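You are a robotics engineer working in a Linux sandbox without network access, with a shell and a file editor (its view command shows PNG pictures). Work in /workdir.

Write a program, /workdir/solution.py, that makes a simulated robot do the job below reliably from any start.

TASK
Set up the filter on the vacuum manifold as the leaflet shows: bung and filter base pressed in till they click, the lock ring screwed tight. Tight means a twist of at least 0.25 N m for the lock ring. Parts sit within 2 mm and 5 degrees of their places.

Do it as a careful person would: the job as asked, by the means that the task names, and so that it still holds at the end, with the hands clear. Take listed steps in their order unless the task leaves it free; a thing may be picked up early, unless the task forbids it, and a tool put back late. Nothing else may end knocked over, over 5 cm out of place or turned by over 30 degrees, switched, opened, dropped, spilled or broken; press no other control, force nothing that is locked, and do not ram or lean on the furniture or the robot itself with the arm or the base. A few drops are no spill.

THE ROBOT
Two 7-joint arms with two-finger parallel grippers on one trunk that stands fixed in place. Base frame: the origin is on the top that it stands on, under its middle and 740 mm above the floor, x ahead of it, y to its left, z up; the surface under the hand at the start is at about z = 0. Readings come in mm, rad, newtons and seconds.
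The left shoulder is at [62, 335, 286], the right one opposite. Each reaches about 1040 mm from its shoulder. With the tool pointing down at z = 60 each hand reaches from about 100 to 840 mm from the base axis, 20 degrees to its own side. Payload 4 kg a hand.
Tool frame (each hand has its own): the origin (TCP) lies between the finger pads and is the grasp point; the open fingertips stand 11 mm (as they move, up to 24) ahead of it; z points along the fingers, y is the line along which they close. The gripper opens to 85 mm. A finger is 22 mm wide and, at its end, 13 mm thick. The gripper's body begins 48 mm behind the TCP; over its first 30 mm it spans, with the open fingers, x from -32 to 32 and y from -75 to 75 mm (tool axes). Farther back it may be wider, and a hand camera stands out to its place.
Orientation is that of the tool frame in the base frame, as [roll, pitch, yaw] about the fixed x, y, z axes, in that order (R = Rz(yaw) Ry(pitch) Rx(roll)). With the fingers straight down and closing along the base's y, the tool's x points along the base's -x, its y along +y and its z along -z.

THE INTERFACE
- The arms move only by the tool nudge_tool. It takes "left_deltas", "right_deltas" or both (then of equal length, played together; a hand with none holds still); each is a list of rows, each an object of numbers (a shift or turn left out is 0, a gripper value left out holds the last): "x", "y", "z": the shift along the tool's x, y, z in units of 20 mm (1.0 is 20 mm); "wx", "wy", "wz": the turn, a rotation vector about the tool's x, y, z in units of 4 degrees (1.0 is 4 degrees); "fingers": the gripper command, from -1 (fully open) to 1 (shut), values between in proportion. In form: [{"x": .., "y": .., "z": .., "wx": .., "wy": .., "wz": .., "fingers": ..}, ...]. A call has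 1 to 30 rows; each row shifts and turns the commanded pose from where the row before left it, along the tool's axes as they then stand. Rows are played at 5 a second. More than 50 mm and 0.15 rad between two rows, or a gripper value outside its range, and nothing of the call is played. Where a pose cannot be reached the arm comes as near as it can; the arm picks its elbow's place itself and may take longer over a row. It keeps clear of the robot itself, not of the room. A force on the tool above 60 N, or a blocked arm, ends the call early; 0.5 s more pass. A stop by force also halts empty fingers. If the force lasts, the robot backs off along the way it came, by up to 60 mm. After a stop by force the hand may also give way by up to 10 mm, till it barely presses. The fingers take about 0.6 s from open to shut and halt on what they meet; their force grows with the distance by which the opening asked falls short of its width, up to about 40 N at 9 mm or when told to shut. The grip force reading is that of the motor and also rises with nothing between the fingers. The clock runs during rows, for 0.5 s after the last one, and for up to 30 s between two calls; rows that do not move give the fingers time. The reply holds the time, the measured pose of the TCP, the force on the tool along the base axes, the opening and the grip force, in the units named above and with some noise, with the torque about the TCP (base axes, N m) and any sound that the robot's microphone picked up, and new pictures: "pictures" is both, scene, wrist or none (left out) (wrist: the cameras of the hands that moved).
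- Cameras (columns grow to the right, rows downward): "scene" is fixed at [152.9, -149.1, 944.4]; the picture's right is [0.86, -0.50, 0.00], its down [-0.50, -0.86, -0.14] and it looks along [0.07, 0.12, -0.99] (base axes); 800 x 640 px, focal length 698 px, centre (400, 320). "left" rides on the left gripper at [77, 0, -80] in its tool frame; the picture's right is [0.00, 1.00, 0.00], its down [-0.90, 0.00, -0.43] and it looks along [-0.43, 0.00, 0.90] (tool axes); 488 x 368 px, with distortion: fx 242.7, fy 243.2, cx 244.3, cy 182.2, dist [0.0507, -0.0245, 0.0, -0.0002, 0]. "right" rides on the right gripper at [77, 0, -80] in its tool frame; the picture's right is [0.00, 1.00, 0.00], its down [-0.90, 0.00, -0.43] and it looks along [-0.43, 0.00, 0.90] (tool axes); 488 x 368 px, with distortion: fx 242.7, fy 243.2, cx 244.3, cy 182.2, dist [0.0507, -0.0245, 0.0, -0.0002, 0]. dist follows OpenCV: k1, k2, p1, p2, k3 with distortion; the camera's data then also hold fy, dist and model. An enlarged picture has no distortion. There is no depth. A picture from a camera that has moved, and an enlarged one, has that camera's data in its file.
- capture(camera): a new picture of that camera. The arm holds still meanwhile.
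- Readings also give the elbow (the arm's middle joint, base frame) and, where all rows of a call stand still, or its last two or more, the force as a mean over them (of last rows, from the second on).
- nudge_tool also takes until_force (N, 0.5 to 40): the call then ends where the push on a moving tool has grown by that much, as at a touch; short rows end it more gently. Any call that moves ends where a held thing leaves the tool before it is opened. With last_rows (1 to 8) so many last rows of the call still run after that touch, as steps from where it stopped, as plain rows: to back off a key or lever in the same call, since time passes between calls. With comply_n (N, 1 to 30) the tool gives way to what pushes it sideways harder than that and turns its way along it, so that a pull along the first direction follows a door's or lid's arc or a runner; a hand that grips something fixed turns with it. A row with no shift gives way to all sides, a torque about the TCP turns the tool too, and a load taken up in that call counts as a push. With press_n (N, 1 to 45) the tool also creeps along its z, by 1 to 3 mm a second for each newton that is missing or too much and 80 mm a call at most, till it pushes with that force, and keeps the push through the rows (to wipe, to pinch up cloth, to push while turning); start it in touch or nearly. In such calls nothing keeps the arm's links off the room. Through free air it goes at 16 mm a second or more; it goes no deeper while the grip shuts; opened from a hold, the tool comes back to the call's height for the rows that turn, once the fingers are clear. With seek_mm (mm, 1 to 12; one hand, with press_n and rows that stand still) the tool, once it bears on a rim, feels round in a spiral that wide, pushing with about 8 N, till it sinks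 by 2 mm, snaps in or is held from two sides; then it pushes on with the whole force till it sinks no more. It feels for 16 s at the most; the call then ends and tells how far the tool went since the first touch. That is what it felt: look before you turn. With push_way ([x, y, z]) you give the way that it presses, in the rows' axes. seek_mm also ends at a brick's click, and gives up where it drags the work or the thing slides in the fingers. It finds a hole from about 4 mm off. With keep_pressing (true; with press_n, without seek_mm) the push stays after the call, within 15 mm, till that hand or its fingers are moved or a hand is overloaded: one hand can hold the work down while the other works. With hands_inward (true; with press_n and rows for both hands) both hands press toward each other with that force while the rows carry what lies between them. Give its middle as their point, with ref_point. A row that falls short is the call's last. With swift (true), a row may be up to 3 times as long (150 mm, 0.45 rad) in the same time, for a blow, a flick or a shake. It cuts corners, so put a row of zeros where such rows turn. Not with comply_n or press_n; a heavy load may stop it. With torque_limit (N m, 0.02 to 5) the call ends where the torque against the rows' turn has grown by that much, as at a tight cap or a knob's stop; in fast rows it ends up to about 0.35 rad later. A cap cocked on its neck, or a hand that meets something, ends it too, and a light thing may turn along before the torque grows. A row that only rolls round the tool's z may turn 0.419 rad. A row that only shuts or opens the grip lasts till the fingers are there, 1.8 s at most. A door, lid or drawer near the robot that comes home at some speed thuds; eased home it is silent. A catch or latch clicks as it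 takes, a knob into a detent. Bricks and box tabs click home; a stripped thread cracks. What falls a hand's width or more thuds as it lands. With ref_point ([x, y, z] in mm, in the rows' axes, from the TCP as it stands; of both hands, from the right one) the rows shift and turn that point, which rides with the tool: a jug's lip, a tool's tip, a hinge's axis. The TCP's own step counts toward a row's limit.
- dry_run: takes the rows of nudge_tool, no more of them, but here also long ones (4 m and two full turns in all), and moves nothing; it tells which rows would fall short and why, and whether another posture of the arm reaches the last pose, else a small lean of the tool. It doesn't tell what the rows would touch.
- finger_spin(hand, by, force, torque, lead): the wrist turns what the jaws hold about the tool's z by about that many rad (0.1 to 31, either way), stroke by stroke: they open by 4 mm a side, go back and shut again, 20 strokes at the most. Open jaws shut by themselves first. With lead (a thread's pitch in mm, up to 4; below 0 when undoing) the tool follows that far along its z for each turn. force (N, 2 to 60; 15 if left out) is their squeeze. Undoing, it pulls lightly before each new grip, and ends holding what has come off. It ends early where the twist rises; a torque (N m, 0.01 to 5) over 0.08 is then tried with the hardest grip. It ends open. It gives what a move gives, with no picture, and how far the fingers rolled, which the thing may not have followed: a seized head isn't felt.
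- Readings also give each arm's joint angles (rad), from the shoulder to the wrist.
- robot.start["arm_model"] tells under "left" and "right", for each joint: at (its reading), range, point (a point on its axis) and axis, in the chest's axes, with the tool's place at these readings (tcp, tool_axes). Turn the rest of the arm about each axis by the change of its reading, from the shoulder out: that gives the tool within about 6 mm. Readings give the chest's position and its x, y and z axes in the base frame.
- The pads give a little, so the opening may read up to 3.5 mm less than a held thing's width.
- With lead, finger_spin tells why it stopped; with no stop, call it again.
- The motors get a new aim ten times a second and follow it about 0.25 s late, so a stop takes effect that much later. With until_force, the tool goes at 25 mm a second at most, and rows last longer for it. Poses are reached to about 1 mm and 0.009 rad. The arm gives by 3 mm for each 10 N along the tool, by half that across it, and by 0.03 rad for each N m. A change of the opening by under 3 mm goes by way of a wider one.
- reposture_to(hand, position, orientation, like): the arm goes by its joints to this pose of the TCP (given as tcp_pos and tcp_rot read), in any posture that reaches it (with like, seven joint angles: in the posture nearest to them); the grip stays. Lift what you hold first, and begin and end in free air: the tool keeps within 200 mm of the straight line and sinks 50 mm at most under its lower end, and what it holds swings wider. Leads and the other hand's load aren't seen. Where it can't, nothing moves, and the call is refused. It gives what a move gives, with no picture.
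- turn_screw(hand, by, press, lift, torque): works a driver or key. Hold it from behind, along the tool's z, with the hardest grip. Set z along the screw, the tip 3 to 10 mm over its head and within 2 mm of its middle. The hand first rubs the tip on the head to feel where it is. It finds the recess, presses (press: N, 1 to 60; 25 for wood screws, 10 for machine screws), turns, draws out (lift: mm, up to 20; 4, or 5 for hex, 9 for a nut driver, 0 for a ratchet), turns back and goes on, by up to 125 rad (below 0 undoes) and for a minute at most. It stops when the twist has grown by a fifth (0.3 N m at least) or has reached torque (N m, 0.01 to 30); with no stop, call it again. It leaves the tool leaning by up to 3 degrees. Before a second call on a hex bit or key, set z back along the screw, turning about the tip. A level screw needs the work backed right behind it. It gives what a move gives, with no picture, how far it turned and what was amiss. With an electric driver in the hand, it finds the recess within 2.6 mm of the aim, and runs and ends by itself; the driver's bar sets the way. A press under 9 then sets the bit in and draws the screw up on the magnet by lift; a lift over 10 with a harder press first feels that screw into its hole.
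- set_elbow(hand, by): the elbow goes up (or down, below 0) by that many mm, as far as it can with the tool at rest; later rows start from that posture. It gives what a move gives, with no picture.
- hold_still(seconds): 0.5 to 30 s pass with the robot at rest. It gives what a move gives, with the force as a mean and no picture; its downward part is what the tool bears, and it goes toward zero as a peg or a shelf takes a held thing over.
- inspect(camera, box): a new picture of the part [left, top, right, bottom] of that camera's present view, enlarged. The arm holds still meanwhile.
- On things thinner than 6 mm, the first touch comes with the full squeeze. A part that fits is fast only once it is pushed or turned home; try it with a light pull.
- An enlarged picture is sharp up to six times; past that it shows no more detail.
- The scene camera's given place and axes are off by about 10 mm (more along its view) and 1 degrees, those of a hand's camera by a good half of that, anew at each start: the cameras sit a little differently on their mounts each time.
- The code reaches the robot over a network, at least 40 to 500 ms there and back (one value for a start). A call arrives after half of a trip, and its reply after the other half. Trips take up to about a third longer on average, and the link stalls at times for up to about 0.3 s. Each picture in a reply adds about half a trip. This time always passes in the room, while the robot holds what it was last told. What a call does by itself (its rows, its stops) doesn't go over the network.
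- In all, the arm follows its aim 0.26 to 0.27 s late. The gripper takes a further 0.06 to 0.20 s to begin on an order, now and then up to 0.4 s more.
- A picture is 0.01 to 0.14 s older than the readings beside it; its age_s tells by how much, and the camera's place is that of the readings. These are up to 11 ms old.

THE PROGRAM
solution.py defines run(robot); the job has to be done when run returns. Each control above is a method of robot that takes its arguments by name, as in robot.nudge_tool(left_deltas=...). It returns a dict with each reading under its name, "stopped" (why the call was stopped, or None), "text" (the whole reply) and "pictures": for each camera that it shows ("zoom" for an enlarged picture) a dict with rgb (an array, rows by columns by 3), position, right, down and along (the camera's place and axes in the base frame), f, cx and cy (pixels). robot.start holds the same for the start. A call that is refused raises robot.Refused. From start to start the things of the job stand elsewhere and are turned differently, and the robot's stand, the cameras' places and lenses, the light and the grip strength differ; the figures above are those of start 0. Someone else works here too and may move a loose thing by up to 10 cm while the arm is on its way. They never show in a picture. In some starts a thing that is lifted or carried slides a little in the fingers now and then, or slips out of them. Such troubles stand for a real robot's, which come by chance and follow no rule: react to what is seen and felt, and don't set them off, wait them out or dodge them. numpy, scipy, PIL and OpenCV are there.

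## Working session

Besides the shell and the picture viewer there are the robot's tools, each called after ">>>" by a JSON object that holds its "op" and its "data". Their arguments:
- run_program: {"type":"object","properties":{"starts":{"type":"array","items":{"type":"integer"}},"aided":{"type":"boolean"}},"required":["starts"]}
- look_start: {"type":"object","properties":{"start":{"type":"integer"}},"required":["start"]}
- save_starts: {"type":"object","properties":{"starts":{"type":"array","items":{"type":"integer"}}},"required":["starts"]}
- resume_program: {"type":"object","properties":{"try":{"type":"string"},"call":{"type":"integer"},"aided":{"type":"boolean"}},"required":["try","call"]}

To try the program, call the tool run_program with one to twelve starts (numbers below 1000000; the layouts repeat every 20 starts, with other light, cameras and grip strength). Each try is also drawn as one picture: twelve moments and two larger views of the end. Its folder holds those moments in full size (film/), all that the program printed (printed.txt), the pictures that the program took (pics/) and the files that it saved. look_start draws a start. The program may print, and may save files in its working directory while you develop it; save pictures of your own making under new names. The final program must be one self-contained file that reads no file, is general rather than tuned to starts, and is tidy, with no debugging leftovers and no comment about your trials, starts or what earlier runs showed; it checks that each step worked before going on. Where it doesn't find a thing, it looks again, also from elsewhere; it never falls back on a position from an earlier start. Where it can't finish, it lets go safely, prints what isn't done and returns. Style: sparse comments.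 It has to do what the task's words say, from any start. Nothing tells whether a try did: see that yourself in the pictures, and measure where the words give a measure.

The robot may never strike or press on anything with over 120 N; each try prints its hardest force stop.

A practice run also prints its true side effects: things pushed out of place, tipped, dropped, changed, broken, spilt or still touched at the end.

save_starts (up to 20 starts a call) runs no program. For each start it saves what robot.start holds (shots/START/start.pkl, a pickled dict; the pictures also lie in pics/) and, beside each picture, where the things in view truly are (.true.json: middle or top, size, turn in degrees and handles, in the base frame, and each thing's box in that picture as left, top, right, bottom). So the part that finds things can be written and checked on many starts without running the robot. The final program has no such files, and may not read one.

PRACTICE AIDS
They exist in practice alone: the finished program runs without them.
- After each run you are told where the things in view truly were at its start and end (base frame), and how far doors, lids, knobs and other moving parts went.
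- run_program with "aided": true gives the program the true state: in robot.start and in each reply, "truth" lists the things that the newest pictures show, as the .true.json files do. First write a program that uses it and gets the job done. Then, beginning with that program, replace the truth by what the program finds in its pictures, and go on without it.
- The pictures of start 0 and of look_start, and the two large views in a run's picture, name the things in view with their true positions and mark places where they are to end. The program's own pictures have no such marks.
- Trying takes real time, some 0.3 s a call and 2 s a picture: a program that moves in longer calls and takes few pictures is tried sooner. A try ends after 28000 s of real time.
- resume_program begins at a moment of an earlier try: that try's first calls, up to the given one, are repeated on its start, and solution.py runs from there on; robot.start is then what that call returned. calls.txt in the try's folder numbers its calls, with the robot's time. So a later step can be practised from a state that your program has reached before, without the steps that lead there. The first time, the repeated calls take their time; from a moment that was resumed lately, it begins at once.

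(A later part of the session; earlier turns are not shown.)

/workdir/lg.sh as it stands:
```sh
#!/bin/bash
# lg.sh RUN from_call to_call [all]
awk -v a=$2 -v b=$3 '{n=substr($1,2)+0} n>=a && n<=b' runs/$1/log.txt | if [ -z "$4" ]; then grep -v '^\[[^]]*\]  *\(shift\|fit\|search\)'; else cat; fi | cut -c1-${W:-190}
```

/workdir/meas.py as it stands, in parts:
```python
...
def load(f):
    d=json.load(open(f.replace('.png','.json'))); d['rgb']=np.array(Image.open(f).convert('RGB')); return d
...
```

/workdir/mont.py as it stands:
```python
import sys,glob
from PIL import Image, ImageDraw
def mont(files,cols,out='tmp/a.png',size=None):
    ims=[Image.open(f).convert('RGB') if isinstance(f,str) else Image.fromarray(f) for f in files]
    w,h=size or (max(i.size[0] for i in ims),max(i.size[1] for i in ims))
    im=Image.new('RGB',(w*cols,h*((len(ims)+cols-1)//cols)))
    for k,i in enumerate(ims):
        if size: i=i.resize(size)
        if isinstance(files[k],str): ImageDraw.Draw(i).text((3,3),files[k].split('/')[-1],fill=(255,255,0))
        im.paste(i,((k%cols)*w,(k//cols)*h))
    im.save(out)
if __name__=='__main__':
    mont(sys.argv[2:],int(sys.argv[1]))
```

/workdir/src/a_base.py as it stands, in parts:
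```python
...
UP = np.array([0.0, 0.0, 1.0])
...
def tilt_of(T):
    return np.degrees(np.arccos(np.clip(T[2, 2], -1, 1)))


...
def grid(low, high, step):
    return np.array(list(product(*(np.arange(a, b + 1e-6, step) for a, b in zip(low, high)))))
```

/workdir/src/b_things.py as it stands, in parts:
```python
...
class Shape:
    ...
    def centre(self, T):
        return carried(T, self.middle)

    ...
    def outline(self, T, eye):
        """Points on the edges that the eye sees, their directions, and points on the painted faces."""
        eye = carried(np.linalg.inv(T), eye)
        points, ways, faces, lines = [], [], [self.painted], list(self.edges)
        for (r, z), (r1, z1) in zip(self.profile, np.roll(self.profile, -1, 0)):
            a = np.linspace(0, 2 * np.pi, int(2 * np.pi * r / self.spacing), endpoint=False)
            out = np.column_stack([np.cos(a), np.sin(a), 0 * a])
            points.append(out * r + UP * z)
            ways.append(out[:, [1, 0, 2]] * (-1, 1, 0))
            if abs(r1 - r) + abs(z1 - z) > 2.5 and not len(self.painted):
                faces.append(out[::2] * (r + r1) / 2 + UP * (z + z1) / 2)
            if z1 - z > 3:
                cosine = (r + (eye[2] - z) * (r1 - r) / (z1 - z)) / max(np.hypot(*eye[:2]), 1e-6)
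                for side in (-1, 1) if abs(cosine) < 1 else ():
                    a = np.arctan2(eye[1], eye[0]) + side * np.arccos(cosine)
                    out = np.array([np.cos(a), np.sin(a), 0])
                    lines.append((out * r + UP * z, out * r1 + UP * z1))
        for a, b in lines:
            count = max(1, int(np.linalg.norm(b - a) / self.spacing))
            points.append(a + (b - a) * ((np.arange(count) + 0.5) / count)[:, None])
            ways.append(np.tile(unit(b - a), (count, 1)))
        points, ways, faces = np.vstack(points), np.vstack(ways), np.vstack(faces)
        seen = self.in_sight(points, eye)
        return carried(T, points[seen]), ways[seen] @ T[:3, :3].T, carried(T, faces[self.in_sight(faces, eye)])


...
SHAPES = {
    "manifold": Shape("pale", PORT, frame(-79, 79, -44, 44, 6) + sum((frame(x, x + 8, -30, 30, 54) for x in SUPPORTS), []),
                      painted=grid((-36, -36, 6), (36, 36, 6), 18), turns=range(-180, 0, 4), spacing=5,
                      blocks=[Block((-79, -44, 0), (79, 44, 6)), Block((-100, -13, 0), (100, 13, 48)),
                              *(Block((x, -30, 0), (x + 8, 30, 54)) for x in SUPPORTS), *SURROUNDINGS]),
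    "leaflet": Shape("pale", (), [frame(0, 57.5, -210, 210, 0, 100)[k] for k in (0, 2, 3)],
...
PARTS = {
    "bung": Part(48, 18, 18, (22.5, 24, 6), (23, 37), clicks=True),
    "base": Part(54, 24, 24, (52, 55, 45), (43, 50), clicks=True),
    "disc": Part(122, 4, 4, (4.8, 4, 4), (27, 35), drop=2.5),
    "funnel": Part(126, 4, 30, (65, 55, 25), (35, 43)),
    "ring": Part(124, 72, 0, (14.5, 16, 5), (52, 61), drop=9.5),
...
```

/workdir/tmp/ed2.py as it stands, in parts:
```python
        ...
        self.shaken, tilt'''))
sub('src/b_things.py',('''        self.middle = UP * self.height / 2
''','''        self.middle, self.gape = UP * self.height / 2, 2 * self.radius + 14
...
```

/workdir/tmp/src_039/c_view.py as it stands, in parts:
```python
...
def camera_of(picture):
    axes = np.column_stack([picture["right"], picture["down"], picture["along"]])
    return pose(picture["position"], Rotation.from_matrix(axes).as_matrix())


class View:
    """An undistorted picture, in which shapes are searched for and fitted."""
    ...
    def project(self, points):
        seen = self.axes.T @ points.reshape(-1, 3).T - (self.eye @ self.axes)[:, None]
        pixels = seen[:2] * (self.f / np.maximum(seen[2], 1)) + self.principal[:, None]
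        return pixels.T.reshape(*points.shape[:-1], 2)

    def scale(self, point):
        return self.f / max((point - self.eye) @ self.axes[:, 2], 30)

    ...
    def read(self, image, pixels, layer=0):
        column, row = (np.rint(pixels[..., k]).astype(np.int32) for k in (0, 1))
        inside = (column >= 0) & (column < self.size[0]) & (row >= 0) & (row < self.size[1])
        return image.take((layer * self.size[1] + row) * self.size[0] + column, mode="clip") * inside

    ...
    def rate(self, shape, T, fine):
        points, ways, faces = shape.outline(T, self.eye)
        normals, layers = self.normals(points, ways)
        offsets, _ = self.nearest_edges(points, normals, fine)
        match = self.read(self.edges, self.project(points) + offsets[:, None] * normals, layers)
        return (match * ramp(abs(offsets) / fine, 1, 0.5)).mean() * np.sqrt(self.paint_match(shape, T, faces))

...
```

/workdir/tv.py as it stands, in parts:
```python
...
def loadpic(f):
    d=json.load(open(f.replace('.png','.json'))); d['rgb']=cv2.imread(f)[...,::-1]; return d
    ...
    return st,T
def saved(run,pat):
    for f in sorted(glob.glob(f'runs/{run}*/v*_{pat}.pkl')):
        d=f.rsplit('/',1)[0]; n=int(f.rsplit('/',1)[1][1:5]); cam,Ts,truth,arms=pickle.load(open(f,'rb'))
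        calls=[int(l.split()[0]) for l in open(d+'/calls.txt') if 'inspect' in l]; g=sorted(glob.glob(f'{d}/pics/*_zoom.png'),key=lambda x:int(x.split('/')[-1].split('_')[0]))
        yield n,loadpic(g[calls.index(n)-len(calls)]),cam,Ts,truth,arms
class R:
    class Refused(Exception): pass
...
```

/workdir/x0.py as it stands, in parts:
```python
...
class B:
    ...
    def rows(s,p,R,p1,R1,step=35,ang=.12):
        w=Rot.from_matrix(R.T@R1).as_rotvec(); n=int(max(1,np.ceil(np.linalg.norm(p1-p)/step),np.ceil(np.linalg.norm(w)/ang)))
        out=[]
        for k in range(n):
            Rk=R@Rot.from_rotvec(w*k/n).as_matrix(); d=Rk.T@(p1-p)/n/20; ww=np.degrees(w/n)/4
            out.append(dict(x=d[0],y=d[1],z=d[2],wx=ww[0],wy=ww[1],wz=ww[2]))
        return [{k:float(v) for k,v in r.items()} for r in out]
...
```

```bash
cd /workdir; ls runs/044_start54/*_base.jpg; W=175 ./lg.sh 044_start54 140 520 | grep "FAILED\|take\|put_\|gauge\|plan left\|sink" | head -50; python3 -c "
from mont import mont
import glob
mont(sorted(glob.glob('runs/044_start54/*_base.jpg'))[:9],3,size=(488,368))"
```

```text
runs/044_start54/v0107_base.jpg
runs/044_start54/v0113_base.jpg
runs/044_start54/v0121_base.jpg
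runs/044_start54/v0140_base.jpg
runs/044_start54/v0148_base.jpg
runs/044_start54/v0156_base.jpg
runs/044_start54/v0164_base.jpg
runs/044_start54/v0172_base.jpg
runs/044_start54/v0180_base.jpg
runs/044_start54/v0190_base.jpg
[140 502s cpu191] FAILED in take the base isn't where it seemed to be
[140 502s cpu192]   plan left [400. 540. 410.] h0 t0 way [410] from q [ 0.98  0.95 -0.48  1.32  0.28  1.48 -0.32] 0.6s
[142 509s cpu216] take base
[142 509s cpu217]   plan left [199. -74.  95.] h-65 t-30 way [95] from q [-0.4   0.2   0.21  1.3  -0.04  1.64  0.6 ] 1.0s
[142 509s cpu218]   plan left [188. -50. 250.] h-90 t0 way [250] from q [-0.4   0.2   0.21  1.3  -0.04  1.64  0.6 ] 1.7s
[144 541s cpu226]   plan left [120.  10. 290.] h-60 t0 way [290] from q [ 0.7   0.37 -0.73  1.71  0.26  1.17  0.06] 1.6s
[146 551s cpu232]   plan left [195. -70.  95.] h-66 t-30 way [95] from q [ 0.74  0.11 -0.7   1.83  0.08  1.23 -0.42] 0.7s
[148 559s cpu232] FAILED in take the base isn't where it seemed to be
[148 559s cpu233]   plan left [400. 540. 410.] h0 t0 way [410] from q [ 0.95  0.96 -0.55  1.31  0.32  1.5  -0.36] 0.6s
[150 566s cpu256] take base
[150 566s cpu257]   plan left [199. -74.  95.] h-65 t-30 way [95] from q [-0.47  0.22  0.12  1.29 -0.03  1.64  0.58] 1.2s
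[150 566s cpu259]   plan left [188. -50. 250.] h-30 t0 way [250] from q [-0.47  0.22  0.12  1.29 -0.03  1.64  0.58] 1.7s
[152 598s cpu267]   plan left [120.  10. 290.] h-30 t0 way [290] from q [ 0.65  0.4  -0.83  1.71  0.32  1.18 -1.04] 0.8s
[154 608s cpu272]   plan left [195. -71.  95.] h-66 t-30 way [95] from q [ 0.57  0.14 -0.91  1.82  0.12  1.23 -1.  ] 0.7s
[156 616s cpu273] FAILED in take the base isn't where it seemed to be
[156 616s cpu273]   plan left [400. 540. 410.] h0 t0 way [410] from q [ 0.84  1.04 -0.8   1.31  0.49  1.55 -0.51] 0.4s
[158 623s cpu291] take base
[158 623s cpu294]   plan left [196. -67.  95.] h-65 t0 way [95] from q [-0.91  0.25 -0.49  1.28  0.12  1.64  0.45] 2.3s
[158 623s cpu295]   plan left [188. -50. 250.] h-120 t0 way [407, 270, 250] from q [-0.91  0.25 -0.49  1.28  0.12  1.64  0.45] 1.4s
[160 651s cpu302]   plan left [120.  10. 290.] h0 t0 way [290] from q [ 0.48  0.52 -1.16  1.7   0.5   1.26  0.35] 1.0s
[162 663s cpu306]   plan left [192. -64.  95.] h-66 t0 way [95] from q [ 0.69  0.12 -0.77  1.82  0.09  1.23 -1.49] 0.5s
[171 682s cpu307] put_down left
[172 682s cpu309]   gauge base foot [-55.14   0.    14.65] -> [-55.33  -0.03  14.88] turned 0.3
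[172 682s cpu332]   plan left [219. -82. 128.] h-6 t0 way [128] from q [ 0.71  0.7  -0.81  1.9   0.68  0.84 -0.73] 1.4s
[174 711s cpu332] FAILED in put_down the base slipped out of the fingers
[174 711s cpu333]   plan left [400. 540. 410.] h0 t0 way [410] from q [ 0.8   0.61 -0.61  1.81  0.45  0.86 -1.25] 0.7s
[176 718s cpu351] take base
[187 764s cpu357] put_on right
[190 772s cpu361]   gauge base foot [38.89 -0.   53.01] -> [38.68 -0.07 58.12] turned 3.8
[216 813s cpu361]   sink push 9.9 at [339.4  70.5 123.5] over 4.8 F [ 0.37 -0.37  8.97] foot-axis [-1.59  0.35 54.27] 0.1s
[221 825s cpu363] take disc
[232 848s cpu367] put_on right
[235 853s cpu368]   gauge disc foot [-0.32 -0.   24.  ] -> [-0.62 -0.04 28.62] turned 0.1
[246 870s cpu368]   sink push 1.7 at [351.4  70.9 151.6] over -0.0 F [-0.66  0.04  1.42] foot-axis [  0.66   0.89 122.99] 0.0s
[253 883s cpu372] take funnel
[264 908s cpu378] put_on right
[267 915s cpu380]   gauge funnel foot [-0.31  0.   85.2 ] -> [-0.43 -0.01 85.09] turned 0.1
[279 935s cpu380]   sink push 4.6 at [350.   69.7 211.3] over 1.7 F [ 0.   -0.37  3.89] foot-axis [  0.37  -0.41 126.21] 0.0s
[286 947s cpu383] take ring
[286 947s cpu385]   plan left [415. 190.  69.] h30 t0 way [69] from q [-0.59  0.2  -0.05  1.29  0.01  1.64  0.55] 2.2s
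[286 947s cpu386]   plan left [415. 190. 250.] h30 t0 way [250] from q [-0.59  0.2  -0.05  1.29  0.01  1.64  0.55] 0.7s
[288 956s cpu388]   plan left [416. 189.  69.] h30 t0 way [69] from q [ 0.11  0.25 -0.33  1.77  0.09  1.13 -0.99] 1.0s
[297 971s cpu388] put_on left
[297 971s cpu389]   plan left [350.  70. 285.] h0 t-0 way [285, 285, 285] from q [ 0.17  0.52 -0.27  2.02  0.22  0.62 -1.11] 1.1s
[300 977s cpu390]   gauge ring foot [ 0.54 -0.   35.  ] -> [ 0.19 -0.02 35.79] turned 0.3
[316 1014s cpu390]   sink push 0.2 at [350.1  69.5 167.7] over -0.1 F [0.19 0.09 0.06] foot-axis [  0.27  -0.08 131.91] 0.1s
[319 1018s cpu391]   plan left [393.  81. 256.] h15 t0 way [256] from q [ 0.34  0.34 -0.51  1.82  0.2   1.03 -0.93] 1.0s
[321 1020s cpu392]   plan left [400. 540. 410.] h0 t0 way [410] from q [ 0.31  0.34 -0.44  1.66  0.15  1.18 -1.05] 0.4s
[330 1045s cpu395]   plan left [375. 139. 184.] h-110 t58 way [412, 270, 184] from q [-0.59  0.21 -0.05  1.28  0.01  1.65  0.54] 1.8s
[502 1396s cpu397]   plan left [400. 540. 410.] h-60 t0 way [410] from q [-0.49  0.8  -0.6   1.86 -0.55  1.12  2.35] 0.6s
```

View /workdir/tmp/a.png

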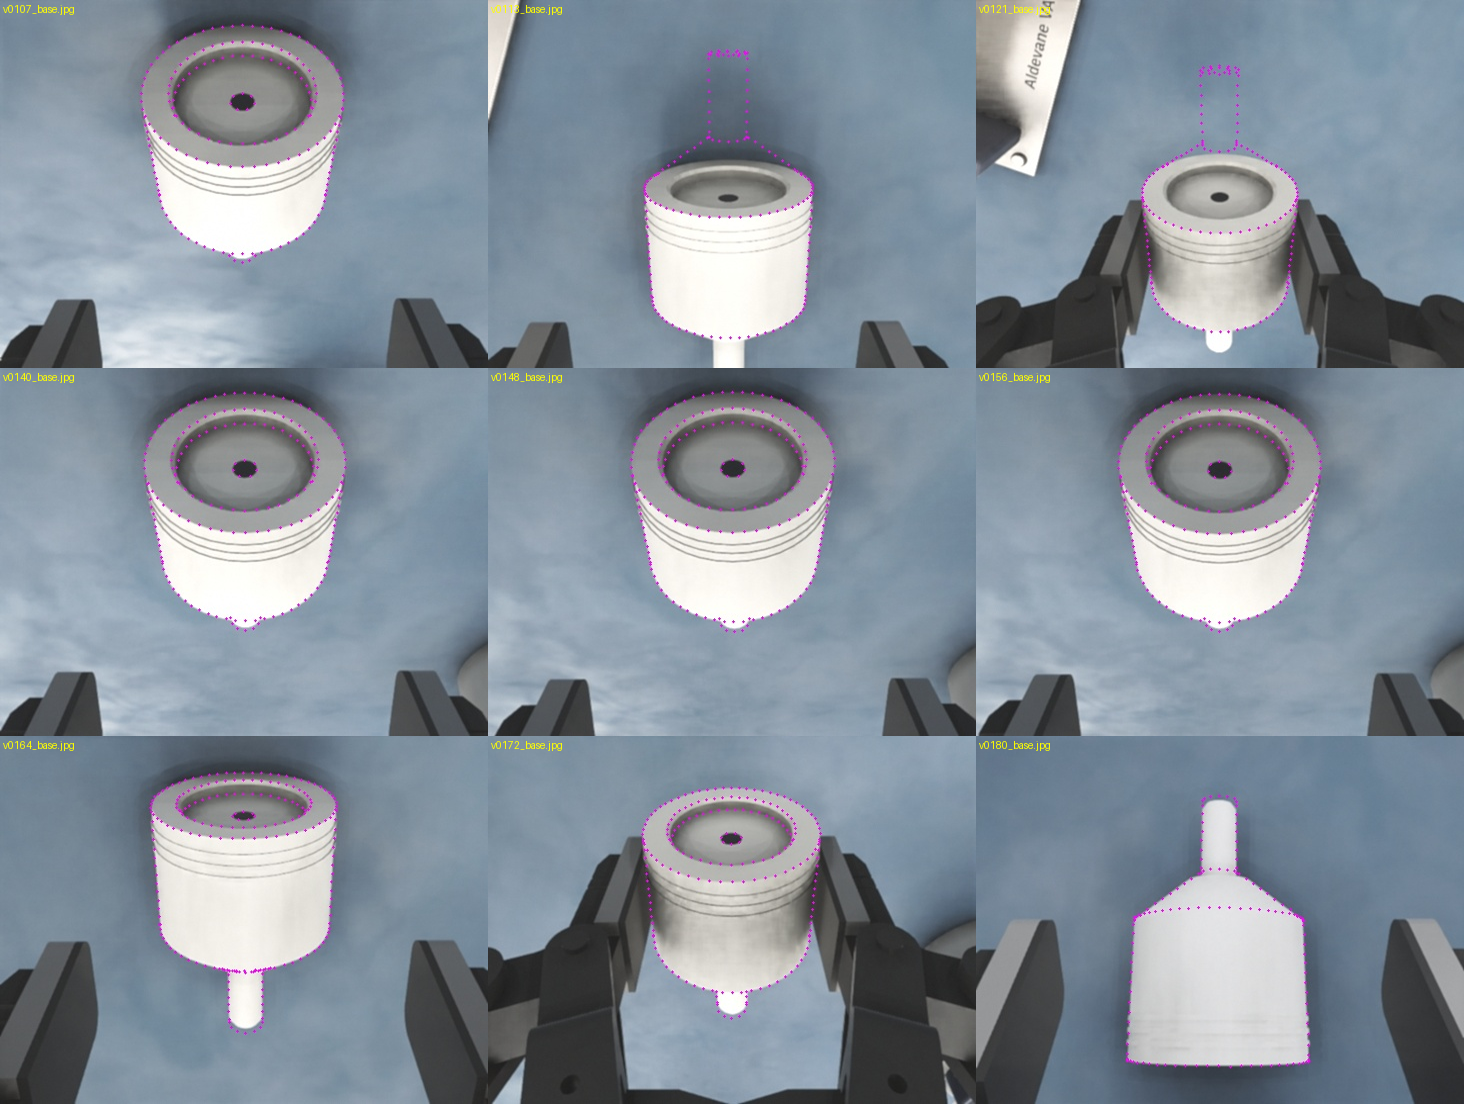

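```bash
cd /workdir; cat > t31.py <<'EOF'
from tv import *
import importlib
src=open('src/b_things.py').read()
old='''            if abs(r1 - r) + abs(z1 - z) > 2.5 and not len(self.painted):
                faces.append(out[::2] * (r + r1) / 2 + UP * (z + z1) / 2)
'''
new='''            rings = 0 if len(self.painted) else int((np.hypot(r1 - r, z1 - z) + 5.5) / 8)
            faces += [out[::2] * (r + s * (r1 - r)) + UP * (z + s * (z1 - z)) for s in (np.arange(rings) + 0.5) / rings]
'''
assert old in src
G=dict(globals()); exec(src.replace(old,new),G); NEW=G['SHAPES']
from collections import defaultdict
res=defaultdict(list)
for run in sorted(glob.glob('runs/03[789]_*')+glob.glob('runs/044*')):
    run=run[5:]
    for name in PARTS:
        try:
            for n,pic,cam,Ts,truth,arms in saved(run,name):
                v=View(pic,cam); T=Ts[0]; fine=max(2,0.6*v.scale(SHAPES[name].centre(T)))
                res[name].append((v.rate(SHAPES[name],T,fine),v.rate(NEW[name],T,fine),run,n,round(tilt_of(T))))
        except Exception as e: print(run,name,repr(e)[:60])
for name,r in res.items():
    a=np.array([x[:2] for x in r]); print(name,len(r),'median',np.median(a,0))
    print('   ',' | '.join(f'{o:.2f}>{n:.2f} {run[:3]}/{run[9:]}:{c} t{t}' for o,n,run,c,t in sorted(r,key=lambda x:min(x[:2]))[:16]))
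EOF
OMP_NUM_THREADS=1 python3 t31.py
```

```text
039_start52 funnel ValueError('209 is not in list')
039_start52 ring ValueError('197 is not in list')
039_start65 base ValueError('110 is not in list')
039_start65 disc ValueError('326 is not in list')
039_start65 funnel ValueError('367 is not in list')
039_start65 ring ValueError('399 is not in list')
044_start54 base ValueError('107 is not in list')
044_start54 disc ValueError('235 is not in list')
044_start54 funnel ValueError('89 is not in list')
044_start54 ring ValueError('300 is not in list')
bung 38 median [0.74 0.72]
    0.00>0.00 038/45:36 t0 | 0.00>0.00 039/51:38 t0 | 0.65>0.62 037/27:46 t0 | 0.65>0.63 037/39:48 t0 | 0.65>0.63 037/26:58 t0 | 0.65>0.63 037/24:48 t0 | 0.65>0.63 038/49:48 t0 | 0.67>0.64 038/48:48 t0 | 0.66>0.64 038/45:52 t0 | 0.68>0.65 039/53:46 t0 | 0.68>0.66 039/51:54 t0 | 0.69>0.67 037/25:48 t0 | 0.71>0.67 037/21:46 t1 | 0.71>0.69 039/54:46 t0 | 0.73>0.70 038/42:50 t0 | 0.72>0.70 039/52:46 t1
base 48 median [0.67 0.67]
    0.01>0.01 039/54:69 t2 | 0.02>0.02 039/54:189 t90 | 0.05>0.04 039/54:92 t92 | 0.39>0.38 037/25:82 t180 | 0.44>0.43 038/45:219 t0 | 0.44>0.43 039/65:79 t180 | 0.45>0.45 038/45:151 t0 | 0.47>0.48 038/45:84 t180 | 0.51>0.58 037/25:96 t90 | 0.56>0.56 037/25:74 t180 | 0.61>0.59 038/45:76 t180 | 0.59>0.60 038/45:96 t90 | 0.61>0.60 039/65:71 t180 | 0.62>0.61 037/27:81 t0 | 0.62>0.62 037/39:83 t0 | 0.62>0.62 038/48:83 t0
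disc 69 median [0.69 0.71]
    0.00>0.00 044/54:225 t0 | 0.22>0.24 038/45:318 t0 | 0.37>0.37 038/45:320 t0 | 0.39>0.40 038/45:316 t0 | 0.56>0.58 037/24:216 t0 | 0.57>0.60 037/25:191 t0 | 0.57>0.60 037/25:221 t0 | 0.57>0.60 037/25:179 t0 | 0.57>0.61 037/25:203 t0 | 0.58>0.62 037/25:209 t0 | 0.59>0.62 037/25:215 t0 | 0.59>0.60 038/42:151 t0 | 0.59>0.62 037/25:185 t0 | 0.59>0.62 037/25:167 t0 | 0.59>0.65 038/45:326 t14 | 0.60>0.63 037/25:197 t0
funnel 50 median [0.6  0.62]
    0.00>0.00 037/25:163 t0 | 0.02>0.02 044/54:81 t0 | 0.03>0.03 039/65:358 t0 | 0.40>0.45 038/49:158 t1 | 0.42>0.48 038/50:146 t0 | 0.44>0.52 037/26:187 t0 | 0.47>0.50 039/51:174 t1 | 0.49>0.54 038/49:160 t0 | 0.51>0.54 037/26:171 t0 | 0.53>0.56 038/50:136 t0 | 0.54>0.55 038/48:152 t0 | 0.54>0.60 038/45:383 t0 | 0.55>0.56 038/42:167 t1 | 0.55>0.59 038/42:182 t1 | 0.56>0.57 037/39:149 t0 | 0.57>0.58 038/43:146 t0
ring 64 median [0.5  0.54]
    0.00>0.00 037/27:171 t0 | 0.00>0.00 044/54:290 t0 | 0.07>0.09 038/49:198 t0 | 0.23>0.32 038/50:203 t0 | 0.31>0.32 038/49:176 t0 | 0.40>0.43 038/48:206 t0 | 0.40>0.43 038/48:208 t0 | 0.41>0.46 038/50:398 t0 | 0.42>0.46 039/53:391 t0 | 0.43>0.47 039/55:208 t0 | 0.43>0.47 037/39:399 t0 | 0.43>0.48 038/48:210 t0 | 0.43>0.49 038/45:435 t0 | 0.44>0.48 038/42:220 t0 | 0.44>0.48 037/27:406 t0 | 0.44>0.48 037/21:438 t0
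```

```bash
cd /workdir; python3 - <<'EOF'
s=open('tv.py').read()
a=s.index('def saved'); b=s.index('class R:')
s=s[:a]+'''_TH={}
def _th(f): return cv2.resize(cv2.imread(f),(40,32),interpolation=cv2.INTER_AREA).astype(np.float32)
def saved(run,pat):
    for f in sorted(glob.glob(f'runs/{run}*/v*_{pat}.pkl')):
        d=f.rsplit('/',1)[0]; n=int(f.rsplit('/',1)[1][1:5]); cam,Ts,truth,arms=pickle.load(open(f,'rb'))
        if d not in _TH: g=glob.glob(f'{d}/pics/*_zoom.png'); _TH[d]=g,np.array([_th(x) for x in g])
        g,th=_TH[d]; k=np.abs(th-_th(f[:-3]+'jpg')).mean((1,2,3)).argmin()
        yield n,loadpic(g[k]),cam,Ts,truth,arms
'''+s[b:]
open('tv.py','w').write(s)
EOF
OMP_NUM_THREADS=1 python3 t31.py | tail -8; python3 -c "
from mont import mont
mont(['runs/038_start49/v0198_ring.jpg','runs/038_start50/v0203_ring.jpg','runs/038_start49/v0176_ring.jpg','runs/038_start48/v0206_ring.jpg','runs/038_start50/v0398_ring.jpg','runs/038_start49/v0158_funnel.jpg'],3,size=(488,368))"
```

```text
base 68 median [0.63 0.63]
    0.01>0.01 039/54:69 t2 | 0.02>0.02 039/54:189 t90 | 0.05>0.04 039/54:92 t92 | 0.24>0.30 044/54:121 t90 | 0.36>0.50 044/54:156 t90 | 0.37>0.51 044/54:148 t90 | 0.37>0.52 044/54:140 t90 | 0.39>0.38 037/25:82 t180 | 0.39>0.51 044/54:107 t90 | 0.44>0.43 038/45:219 t0 | 0.44>0.43 039/65:79 t180 | 0.45>0.45 038/45:151 t0 | 0.45>0.48 039/65:110 t90 | 0.45>0.50 044/54:113 t90 | 0.46>0.50 039/65:194 t90 | 0.47>0.51 039/65:151 t90
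disc 75 median [0.69 0.72]
    0.22>0.24 038/45:318 t0 | 0.37>0.37 038/45:320 t0 | 0.39>0.40 038/45:316 t0 | 0.56>0.58 037/24:216 t0 | 0.57>0.60 037/25:191 t0 | 0.57>0.60 037/25:221 t0 | 0.57>0.60 037/25:179 t0 | 0.57>0.61 037/25:203 t0 | 0.58>0.60 039/65:362 t0 | 0.58>0.62 037/25:209 t0 | 0.59>0.62 037/25:215 t0 | 0.59>0.60 038/42:151 t0 | 0.59>0.62 037/25:185 t0 | 0.59>0.62 037/25:167 t0 | 0.59>0.65 038/45:326 t14 | 0.60>0.63 037/25:197 t0
funnel 58 median [0.6  0.62]
    0.00>0.00 037/25:163 t0 | 0.00>0.00 039/65:358 t0 | 0.40>0.45 038/49:158 t1 | 0.42>0.48 038/50:146 t0 | 0.44>0.52 037/26:187 t0 | 0.47>0.50 039/51:174 t1 | 0.48>0.52 044/54:284 t1 | 0.49>0.54 038/49:160 t0 | 0.51>0.54 037/26:171 t0 | 0.52>0.57 039/65:393 t1 | 0.53>0.56 038/50:136 t0 | 0.54>0.55 038/48:152 t0 | 0.54>0.60 038/45:383 t0 | 0.55>0.56 038/42:167 t1 | 0.55>0.59 038/42:182 t1 | 0.55>0.59 039/52:209 t0
ring 77 median [0.5  0.54]
    0.00>0.00 037/27:171 t0 | 0.07>0.09 038/49:198 t0 | 0.23>0.32 038/50:203 t0 | 0.31>0.32 038/49:176 t0 | 0.37>0.41 044/54:515 t0 | 0.40>0.43 038/48:206 t0 | 0.40>0.43 038/48:208 t0 | 0.41>0.46 044/54:517 t0 | 0.41>0.46 038/50:398 t0 | 0.42>0.46 039/53:391 t0 | 0.43>0.47 039/55:208 t0 | 0.43>0.47 037/39:399 t0 | 0.43>0.48 038/48:210 t0 | 0.43>0.49 038/45:435 t0 | 0.44>0.48 038/42:220 t0 | 0.44>0.48 037/27:406 t0
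```

View /workdir/tmp/a.png

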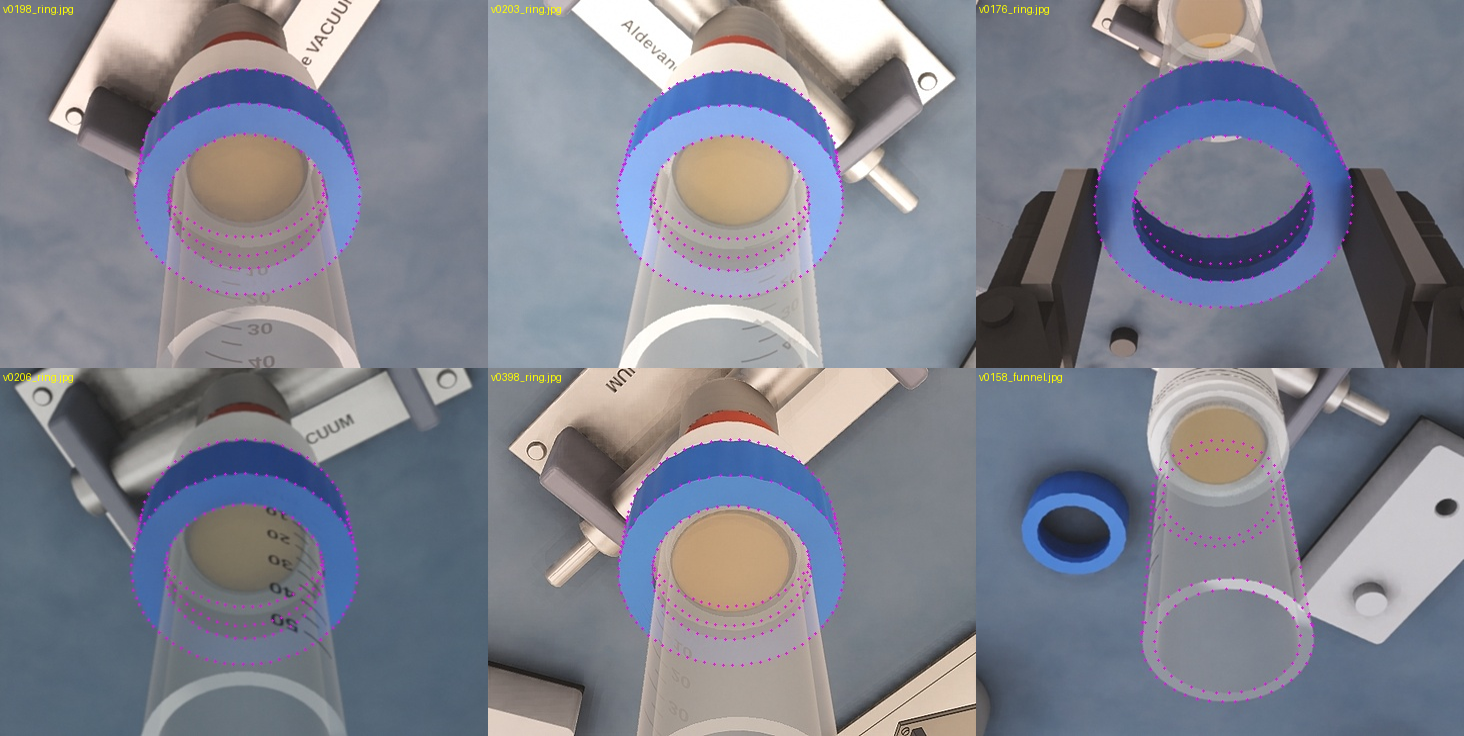

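```bash
cd /workdir; ls runs/038_start49/pics | head -5; ls shots | tr '\n' ' '; cat > t32.py <<'EOF'
from tv import *
def tone(rgb): return np.log(cv2.GaussianBlur(np.asarray(rgb,np.float32),(0,0),0.8)+8)
def est(rgb):
    r,g,b=np.moveaxis(tone(rgb),2,0); cool=b-r; mat=(cool>0.17)&(cool<0.55)
    return (np.median(cool[mat]),np.median(g[mat]),mat.mean()) if mat.mean()>0.03 else (0.3,4.9,0)
def est2(rgb):
    r,g,b=np.moveaxis(tone(rgb),2,0); cool=b-r; return np.median(cool),np.median(g)
for run in sorted(glob.glob('runs/03[789]_*')):
    run=run[5:]; rows={'scene':[],'left':[],'right':[]}
    for n,pic,cam,Ts,truth,arms in saved(run,'*'):
        c='scene' if cam[2,3]>800 else ('left','right')[int(np.argmin([np.linalg.norm(a[0][:3,3]-cam[:3,3]) for a in arms]))]
        rows[c].append(est(pic['rgb']))
    out=run[4:]
    for c,r in rows.items():
        f=glob.glob(f'runs/{run}/pics/000_{c}.png'); s=est2(cv2.imread(f[0])[...,::-1]) if f else (0,0); r=np.array(r)
        out+=f' | {c[0]} {s[0]:.2f}/{s[1]:.1f} cool {r[:,0].min():.2f} {np.median(r[:,0]):.2f} {r[:,0].max():.2f} l {r[:,1].min():.1f} {np.median(r[:,1]):.1f} {r[:,1].max():.1f}'
    print(out,flush=True)
EOF
OMP_NUM_THREADS=1 python3 t32.py
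```

```text
000_left.json
000_left.png
000_right.json
000_right.png
000_scene.json
0 1 10 11 12 13 14 15 16 17 18 19 2 3 4 5 6 7 8 9 start21 | s 0.33/4.9 cool 0.37 0.37 0.37 l 4.8 4.9 4.9 | l 0.12/4.8 cool 0.31 0.34 0.38 l 4.5 4.9 5.0 | r 0.02/4.8 cool 0.26 0.28 0.32 l 4.6 4.8 5.0
start24 | s -0.05/5.0 cool 0.22 0.22 0.22 l 4.9 4.9 4.9 | l -0.04/5.1 cool 0.22 0.24 0.26 l 4.7 4.9 5.0 | r 0.03/4.9 cool 0.23 0.27 0.28 l 4.5 4.8 5.0
start25 | s 0.12/5.1 cool 0.26 0.26 0.26 l 5.0 5.0 5.0 | l 0.28/5.1 cool 0.33 0.36 0.38 l 4.7 4.9 5.0 | r 0.13/5.3 cool 0.39 0.44 0.46 l 4.8 5.0 5.2
start26 | s 0.04/4.9 cool 0.32 0.32 0.32 l 4.7 4.7 4.7 | l 0.00/4.8 cool 0.29 0.30 0.32 l 4.6 4.7 4.8 | r 0.05/4.8 cool 0.29 0.33 0.34 l 4.6 4.7 4.9
start27 | s -0.02/4.9 cool 0.24 0.24 0.24 l 4.7 4.8 4.8 | l 0.01/4.8 cool 0.20 0.24 0.26 l 4.5 4.6 4.7 | r -0.04/4.9 cool 0.19 0.22 0.25 l 4.7 4.9 5.0
start39 | s 0.08/5.0 cool 0.28 0.28 0.28 l 4.9 4.9 4.9 | l -0.03/5.1 cool 0.21 0.22 0.26 l 4.7 4.9 5.0 | r 0.02/5.0 cool 0.24 0.27 0.32 l 4.6 4.8 4.9
start42 | s 0.18/5.1 cool 0.22 0.22 0.22 l 5.0 5.0 5.0 | l 0.06/4.9 cool 0.23 0.27 0.31 l 4.6 4.9 5.0 | r 0.09/5.0 cool 0.26 0.29 0.32 l 4.7 4.9 5.1
start43 | s 0.15/5.0 cool 0.28 0.28 0.28 l 4.9 4.9 4.9 | l -0.02/4.9 cool 0.22 0.24 0.27 l 4.6 4.8 4.9 | r 0.13/5.0 cool 0.23 0.28 0.31 l 4.5 4.9 5.0
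start45 | s 0.19/4.9 cool 0.24 0.24 0.24 l 4.8 4.8 4.9 | l 0.25/5.0 cool 0.21 0.30 0.33 l 4.5 4.8 5.0 | r -0.08/4.8 cool 0.19 0.22 0.24 l 4.4 4.7 4.8
start48 | s 0.24/4.9 cool 0.26 0.26 0.27 l 4.9 4.9 4.9 | l 0.08/4.7 cool 0.26 0.30 0.32 l 4.5 4.7 4.8 | r 0.08/4.8 cool 0.30 0.33 0.36 l 4.6 4.8 5.0
start49 | s 0.18/4.9 cool 0.23 0.23 0.23 l 4.8 4.8 4.8 | l -0.11/4.9 cool 0.17 0.18 0.52 l 4.7 4.8 5.0 | r -0.02/4.8 cool 0.23 0.26 0.27 l 4.6 4.8 4.9
start50 | s 0.18/5.2 cool 0.19 0.19 0.19 l 5.2 5.2 5.2 | l -0.05/5.0 cool 0.17 0.19 0.49 l 4.8 4.9 5.2 | r -0.09/4.9 cool 0.30 0.30 0.30 l 4.9 4.9 4.9
start51 | s 0.04/5.1 cool 0.29 0.29 0.30 l 4.9 5.0 5.0 | l 0.05/4.9 cool 0.29 0.30 0.33 l 4.6 4.9 5.1 | r 0.15/4.9 cool 0.27 0.29 0.31 l 4.6 4.9 5.0
start52 | s 0.19/4.9 cool 0.22 0.22 0.22 l 4.9 4.9 4.9 | l 0.03/4.9 cool 0.18 0.19 0.21 l 4.9 4.9 5.0 | r -0.05/5.0 cool 0.17 0.19 0.19 l 4.7 5.0 5.1
start53 | s 0.02/5.0 cool 0.19 0.19 0.19 l 4.9 4.9 4.9 | l -0.01/4.9 cool 0.19 0.19 0.21 l 4.8 4.9 5.0 | r -0.05/4.9 cool 0.18 0.18 0.30 l 4.7 4.8 4.9
start54 | s 0.15/5.1 cool 0.23 0.23 0.23 l 5.0 5.0 5.0 | l -0.02/5.1 cool 0.21 0.24 0.29 l 4.7 5.1 5.2 | r 0.19/4.9 cool 0.28 0.31 0.34 l 4.4 4.9 5.0
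start55 | s 0.21/5.1 cool 0.26 0.26 0.26 l 5.0 5.0 5.0 | l 0.05/4.8 cool 0.22 0.26 0.29 l 4.7 4.8 4.9 | r 0.08/4.9 cool 0.27 0.29 0.31 l 4.6 4.8 5.0
start65 | s 0.18/4.9 cool 0.35 0.35 0.35 l 4.8 4.8 4.8 | l 0.25/5.1 cool 0.29 0.32 0.34 l 4.6 4.9 5.1 | r -0.01/4.9 cool 0.27 0.29 0.30 l 4.7 4.8 5.0
```

```bash
cd /workdir; cat > t33.py <<'EOF'
from tv import *
def mat(pic,cam=None):
    v=View(pic,camera_of(pic) if cam is None else cam); P=v.project(grid((100,-350,0),(480,300,0),8))
    P=np.rint(P[((P>=0)&(P<v.size-1)).all(1)]).astype(int); t=v.tone[P[:,1],P[:,0]]; cool=t[:,2]-t[:,0]
    return np.percentile(cool,[30,50,70,90]),np.median(t[cool>np.median(cool)],0),len(P)
for run in sorted(glob.glob('runs/03[789]_*')):
    run=run[5:]; rows={'scene':[],'left':[],'right':[]}
    for n,pic,cam,Ts,truth,arms in saved(run,'notice'):
        c='scene' if cam[2,3]>800 else ('left','right')[int(np.argmin([np.linalg.norm(a[0][:3,3]-cam[:3,3]) for a in arms]))]
        rows[c].append(mat(pic,cam)[0][1])
    out=run[9:]
    for c,r in rows.items():
        p,t,n=mat(loadpic(f'runs/{run}/pics/000_{c}.png'))
        out+=f' | {c[0]} {p} n{n} c{t[2]-t[0]:.2f} g{t[1]-(t[0]+t[2])/2:.2f} l{t[1]:.1f} later {np.median(r) if r else 0:.2f}'
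    print(out.replace('  ',' '),flush=True)
EOF
OMP_NUM_THREADS=1 python3 t33.py; python3 -c "
from mont import mont
mont([f'runs/{r}/pics/000_{c}.png' for r in ('038_start49','039_start53','037_start25') for c in ('scene','left','right')],3,size=(488,368))"
```

```text
21 | s [0.36 0.37 0.38 0.4 ] n3936 c0.39 g0.00 l4.8 later 0.37 | l [0.31 0.34 0.36 0.38] n1785 c0.37 g-0.01 l4.7 later 0.33 | r [0.24 0.29 0.3 0.32] n1870 c0.31 g-0.01 l4.8 later 0.30
24 | s [0.21 0.22 0.23 0.25] n3936 c0.24 g0.01 l4.8 later 0.22 | l [0.02 0.22 0.24 0.26] n1071 c0.25 g0.01 l4.9 later 0.23 | r [0.23 0.25 0.27 0.29] n2862 c0.28 g0.00 l4.9 later 0.27
25 | s [-0.  0.25 0.27 0.28] n3936 c0.28 g0.00 l5.0 later 0.25 | l [0.35 0.36 0.37 0.38] n203 c0.38 g0.02 l4.9 later 0.34 | r [0.05 0.21 0.4 0.43] n2788 c0.43 g0.03 l5.1 later 0.28
26 | s [0.03 0.31 0.33 0.34] n3846 c0.33 g-0.00 l4.7 later 0.31 | l [0.01 0.27 0.3 0.32] n1769 c0.31 g-0.00 l4.6 later 0.28 | r [0.1 0.32 0.33 0.36] n1938 c0.34 g0.00 l4.8 later 0.32
27 | s [0.22 0.24 0.25 0.26] n3936 c0.25 g-0.03 l4.7 later 0.23 | l [0.21 0.24 0.26 0.28] n1857 c0.27 g-0.04 l4.7 later 0.23 | r [0.18 0.22 0.23 0.25] n1974 c0.24 g-0.02 l4.9 later 0.22
39 | s [0.27 0.29 0.3 0.32] n3936 c0.31 g-0.02 l4.8 later 0.29 | l [0.19 0.23 0.24 0.26] n1059 c0.25 g-0.01 l4.9 later 0.21 | r [0.25 0.28 0.29 0.31] n1637 c0.30 g-0.00 l4.9 later 0.28
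42 | s [0.2 0.22 0.23 0.24] n3933 c0.23 g-0.01 l5.0 later 0.22 | l [0.15 0.27 0.29 0.32] n1479 c0.30 g-0.00 l4.8 later 0.25 | r [0.23 0.26 0.28 0.29] n2153 c0.28 g-0.02 l4.9 later 0.28
43 | s [0.26 0.28 0.29 0.3 ] n3936 c0.30 g-0.02 l4.9 later 0.27 | l [0.22 0.24 0.26 0.27] n861 c0.26 g-0.01 l4.8 later 0.23 | r [0.24 0.27 0.28 0.29] n1659 c0.28 g-0.00 l4.9 later 0.28
45 | s [-0.04 0.23 0.25 0.26] n3724 c0.26 g-0.02 l4.8 later 0.23 | l [0.3 0.32 0.33 0.35] n798 c0.34 g0.02 l4.9 later 0.29 | r [-0.13 0.  0.19 0.22] n2765 c0.22 g-0.01 l4.7 later 0.16
48 | s [0.24 0.26 0.27 0.28] n3755 c0.27 g0.01 l4.9 later 0.26 | l [0.11 0.29 0.31 0.32] n1522 c0.32 g0.01 l4.6 later 0.29 | r [0.27 0.33 0.35 0.36] n2037 c0.36 g0.01 l4.8 later 0.35
49 | s [0.21 0.22 0.24 0.25] n3936 c0.24 g-0.01 l4.8 later 0.22 | l [-0.02 0.12 0.15 0.17] n1662 c0.16 g-0.03 l4.8 later 0.13 | r [0.06 0.23 0.25 0.27] n1082 c0.26 g-0.02 l4.8 later 0.25
50 | s [0.18 0.19 0.19 0.21] n3936 c0.20 g0.01 l5.1 later 0.19 | l [0.11 0.14 0.16 0.2 ] n921 c0.18 g0.01 l4.9 later 0.13 | r [0.03 0.06 0.08 0.1 ] n1715 c0.09 g-0.00 l4.9 later 0.06
51 | s [0.28 0.3 0.31 0.32] n3936 c0.31 g0.01 l4.9 later 0.29 | l [0.15 0.29 0.31 0.32] n1785 c0.32 g0.03 l4.9 later 0.30 | r [0.25 0.27 0.29 0.3 ] n1938 c0.29 g0.02 l4.8 later 0.28
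52 | s [0.2 0.21 0.22 0.24] n3899 c0.23 g0.02 l4.9 later 0.21 | l [0.17 0.19 0.21 0.23] n2633 c0.22 g0.02 l4.9 later 0.18 | r [-0.01 0.15 0.17 0.19] n1156 c0.18 g0.02 l5.0 later 0.16
53 | s [0.17 0.19 0.2 0.21] n3936 c0.20 g-0.00 l4.9 later 0.18 | l [0.15 0.19 0.2 0.21] n1490 c0.20 g-0.01 l4.8 later 0.18 | r [0.06 0.14 0.16 0.18] n1697 c0.17 g-0.01 l4.9 later 0.16
54 | s [0.22 0.23 0.24 0.26] n3936 c0.25 g0.02 l5.0 later 0.22 | l [0.22 0.26 0.28 0.3 ] n1012 c0.29 g0.02 l4.9 later 0.23 | r [0.26 0.29 0.31 0.33] n1804 c0.32 g0.02 l4.9 later 0.29
55 | s [0.25 0.27 0.28 0.29] n3936 c0.29 g0.01 l5.0 later 0.26 | l [0.23 0.26 0.28 0.3 ] n1577 c0.30 g-0.01 l4.7 later 0.25 | r [0.23 0.27 0.29 0.31] n2017 c0.30 g0.00 l4.9 later 0.28
65 | s [0.08 0.35 0.36 0.38] n3936 c0.37 g0.02 l4.8 later 0.35 | l [0.3 0.31 0.31 0.33] n487 c0.32 g0.02 l5.0 later 0.32 | r [-0.06 0.05 0.27 0.29] n2766 c0.29 g0.01 l4.9 later 0.17
```

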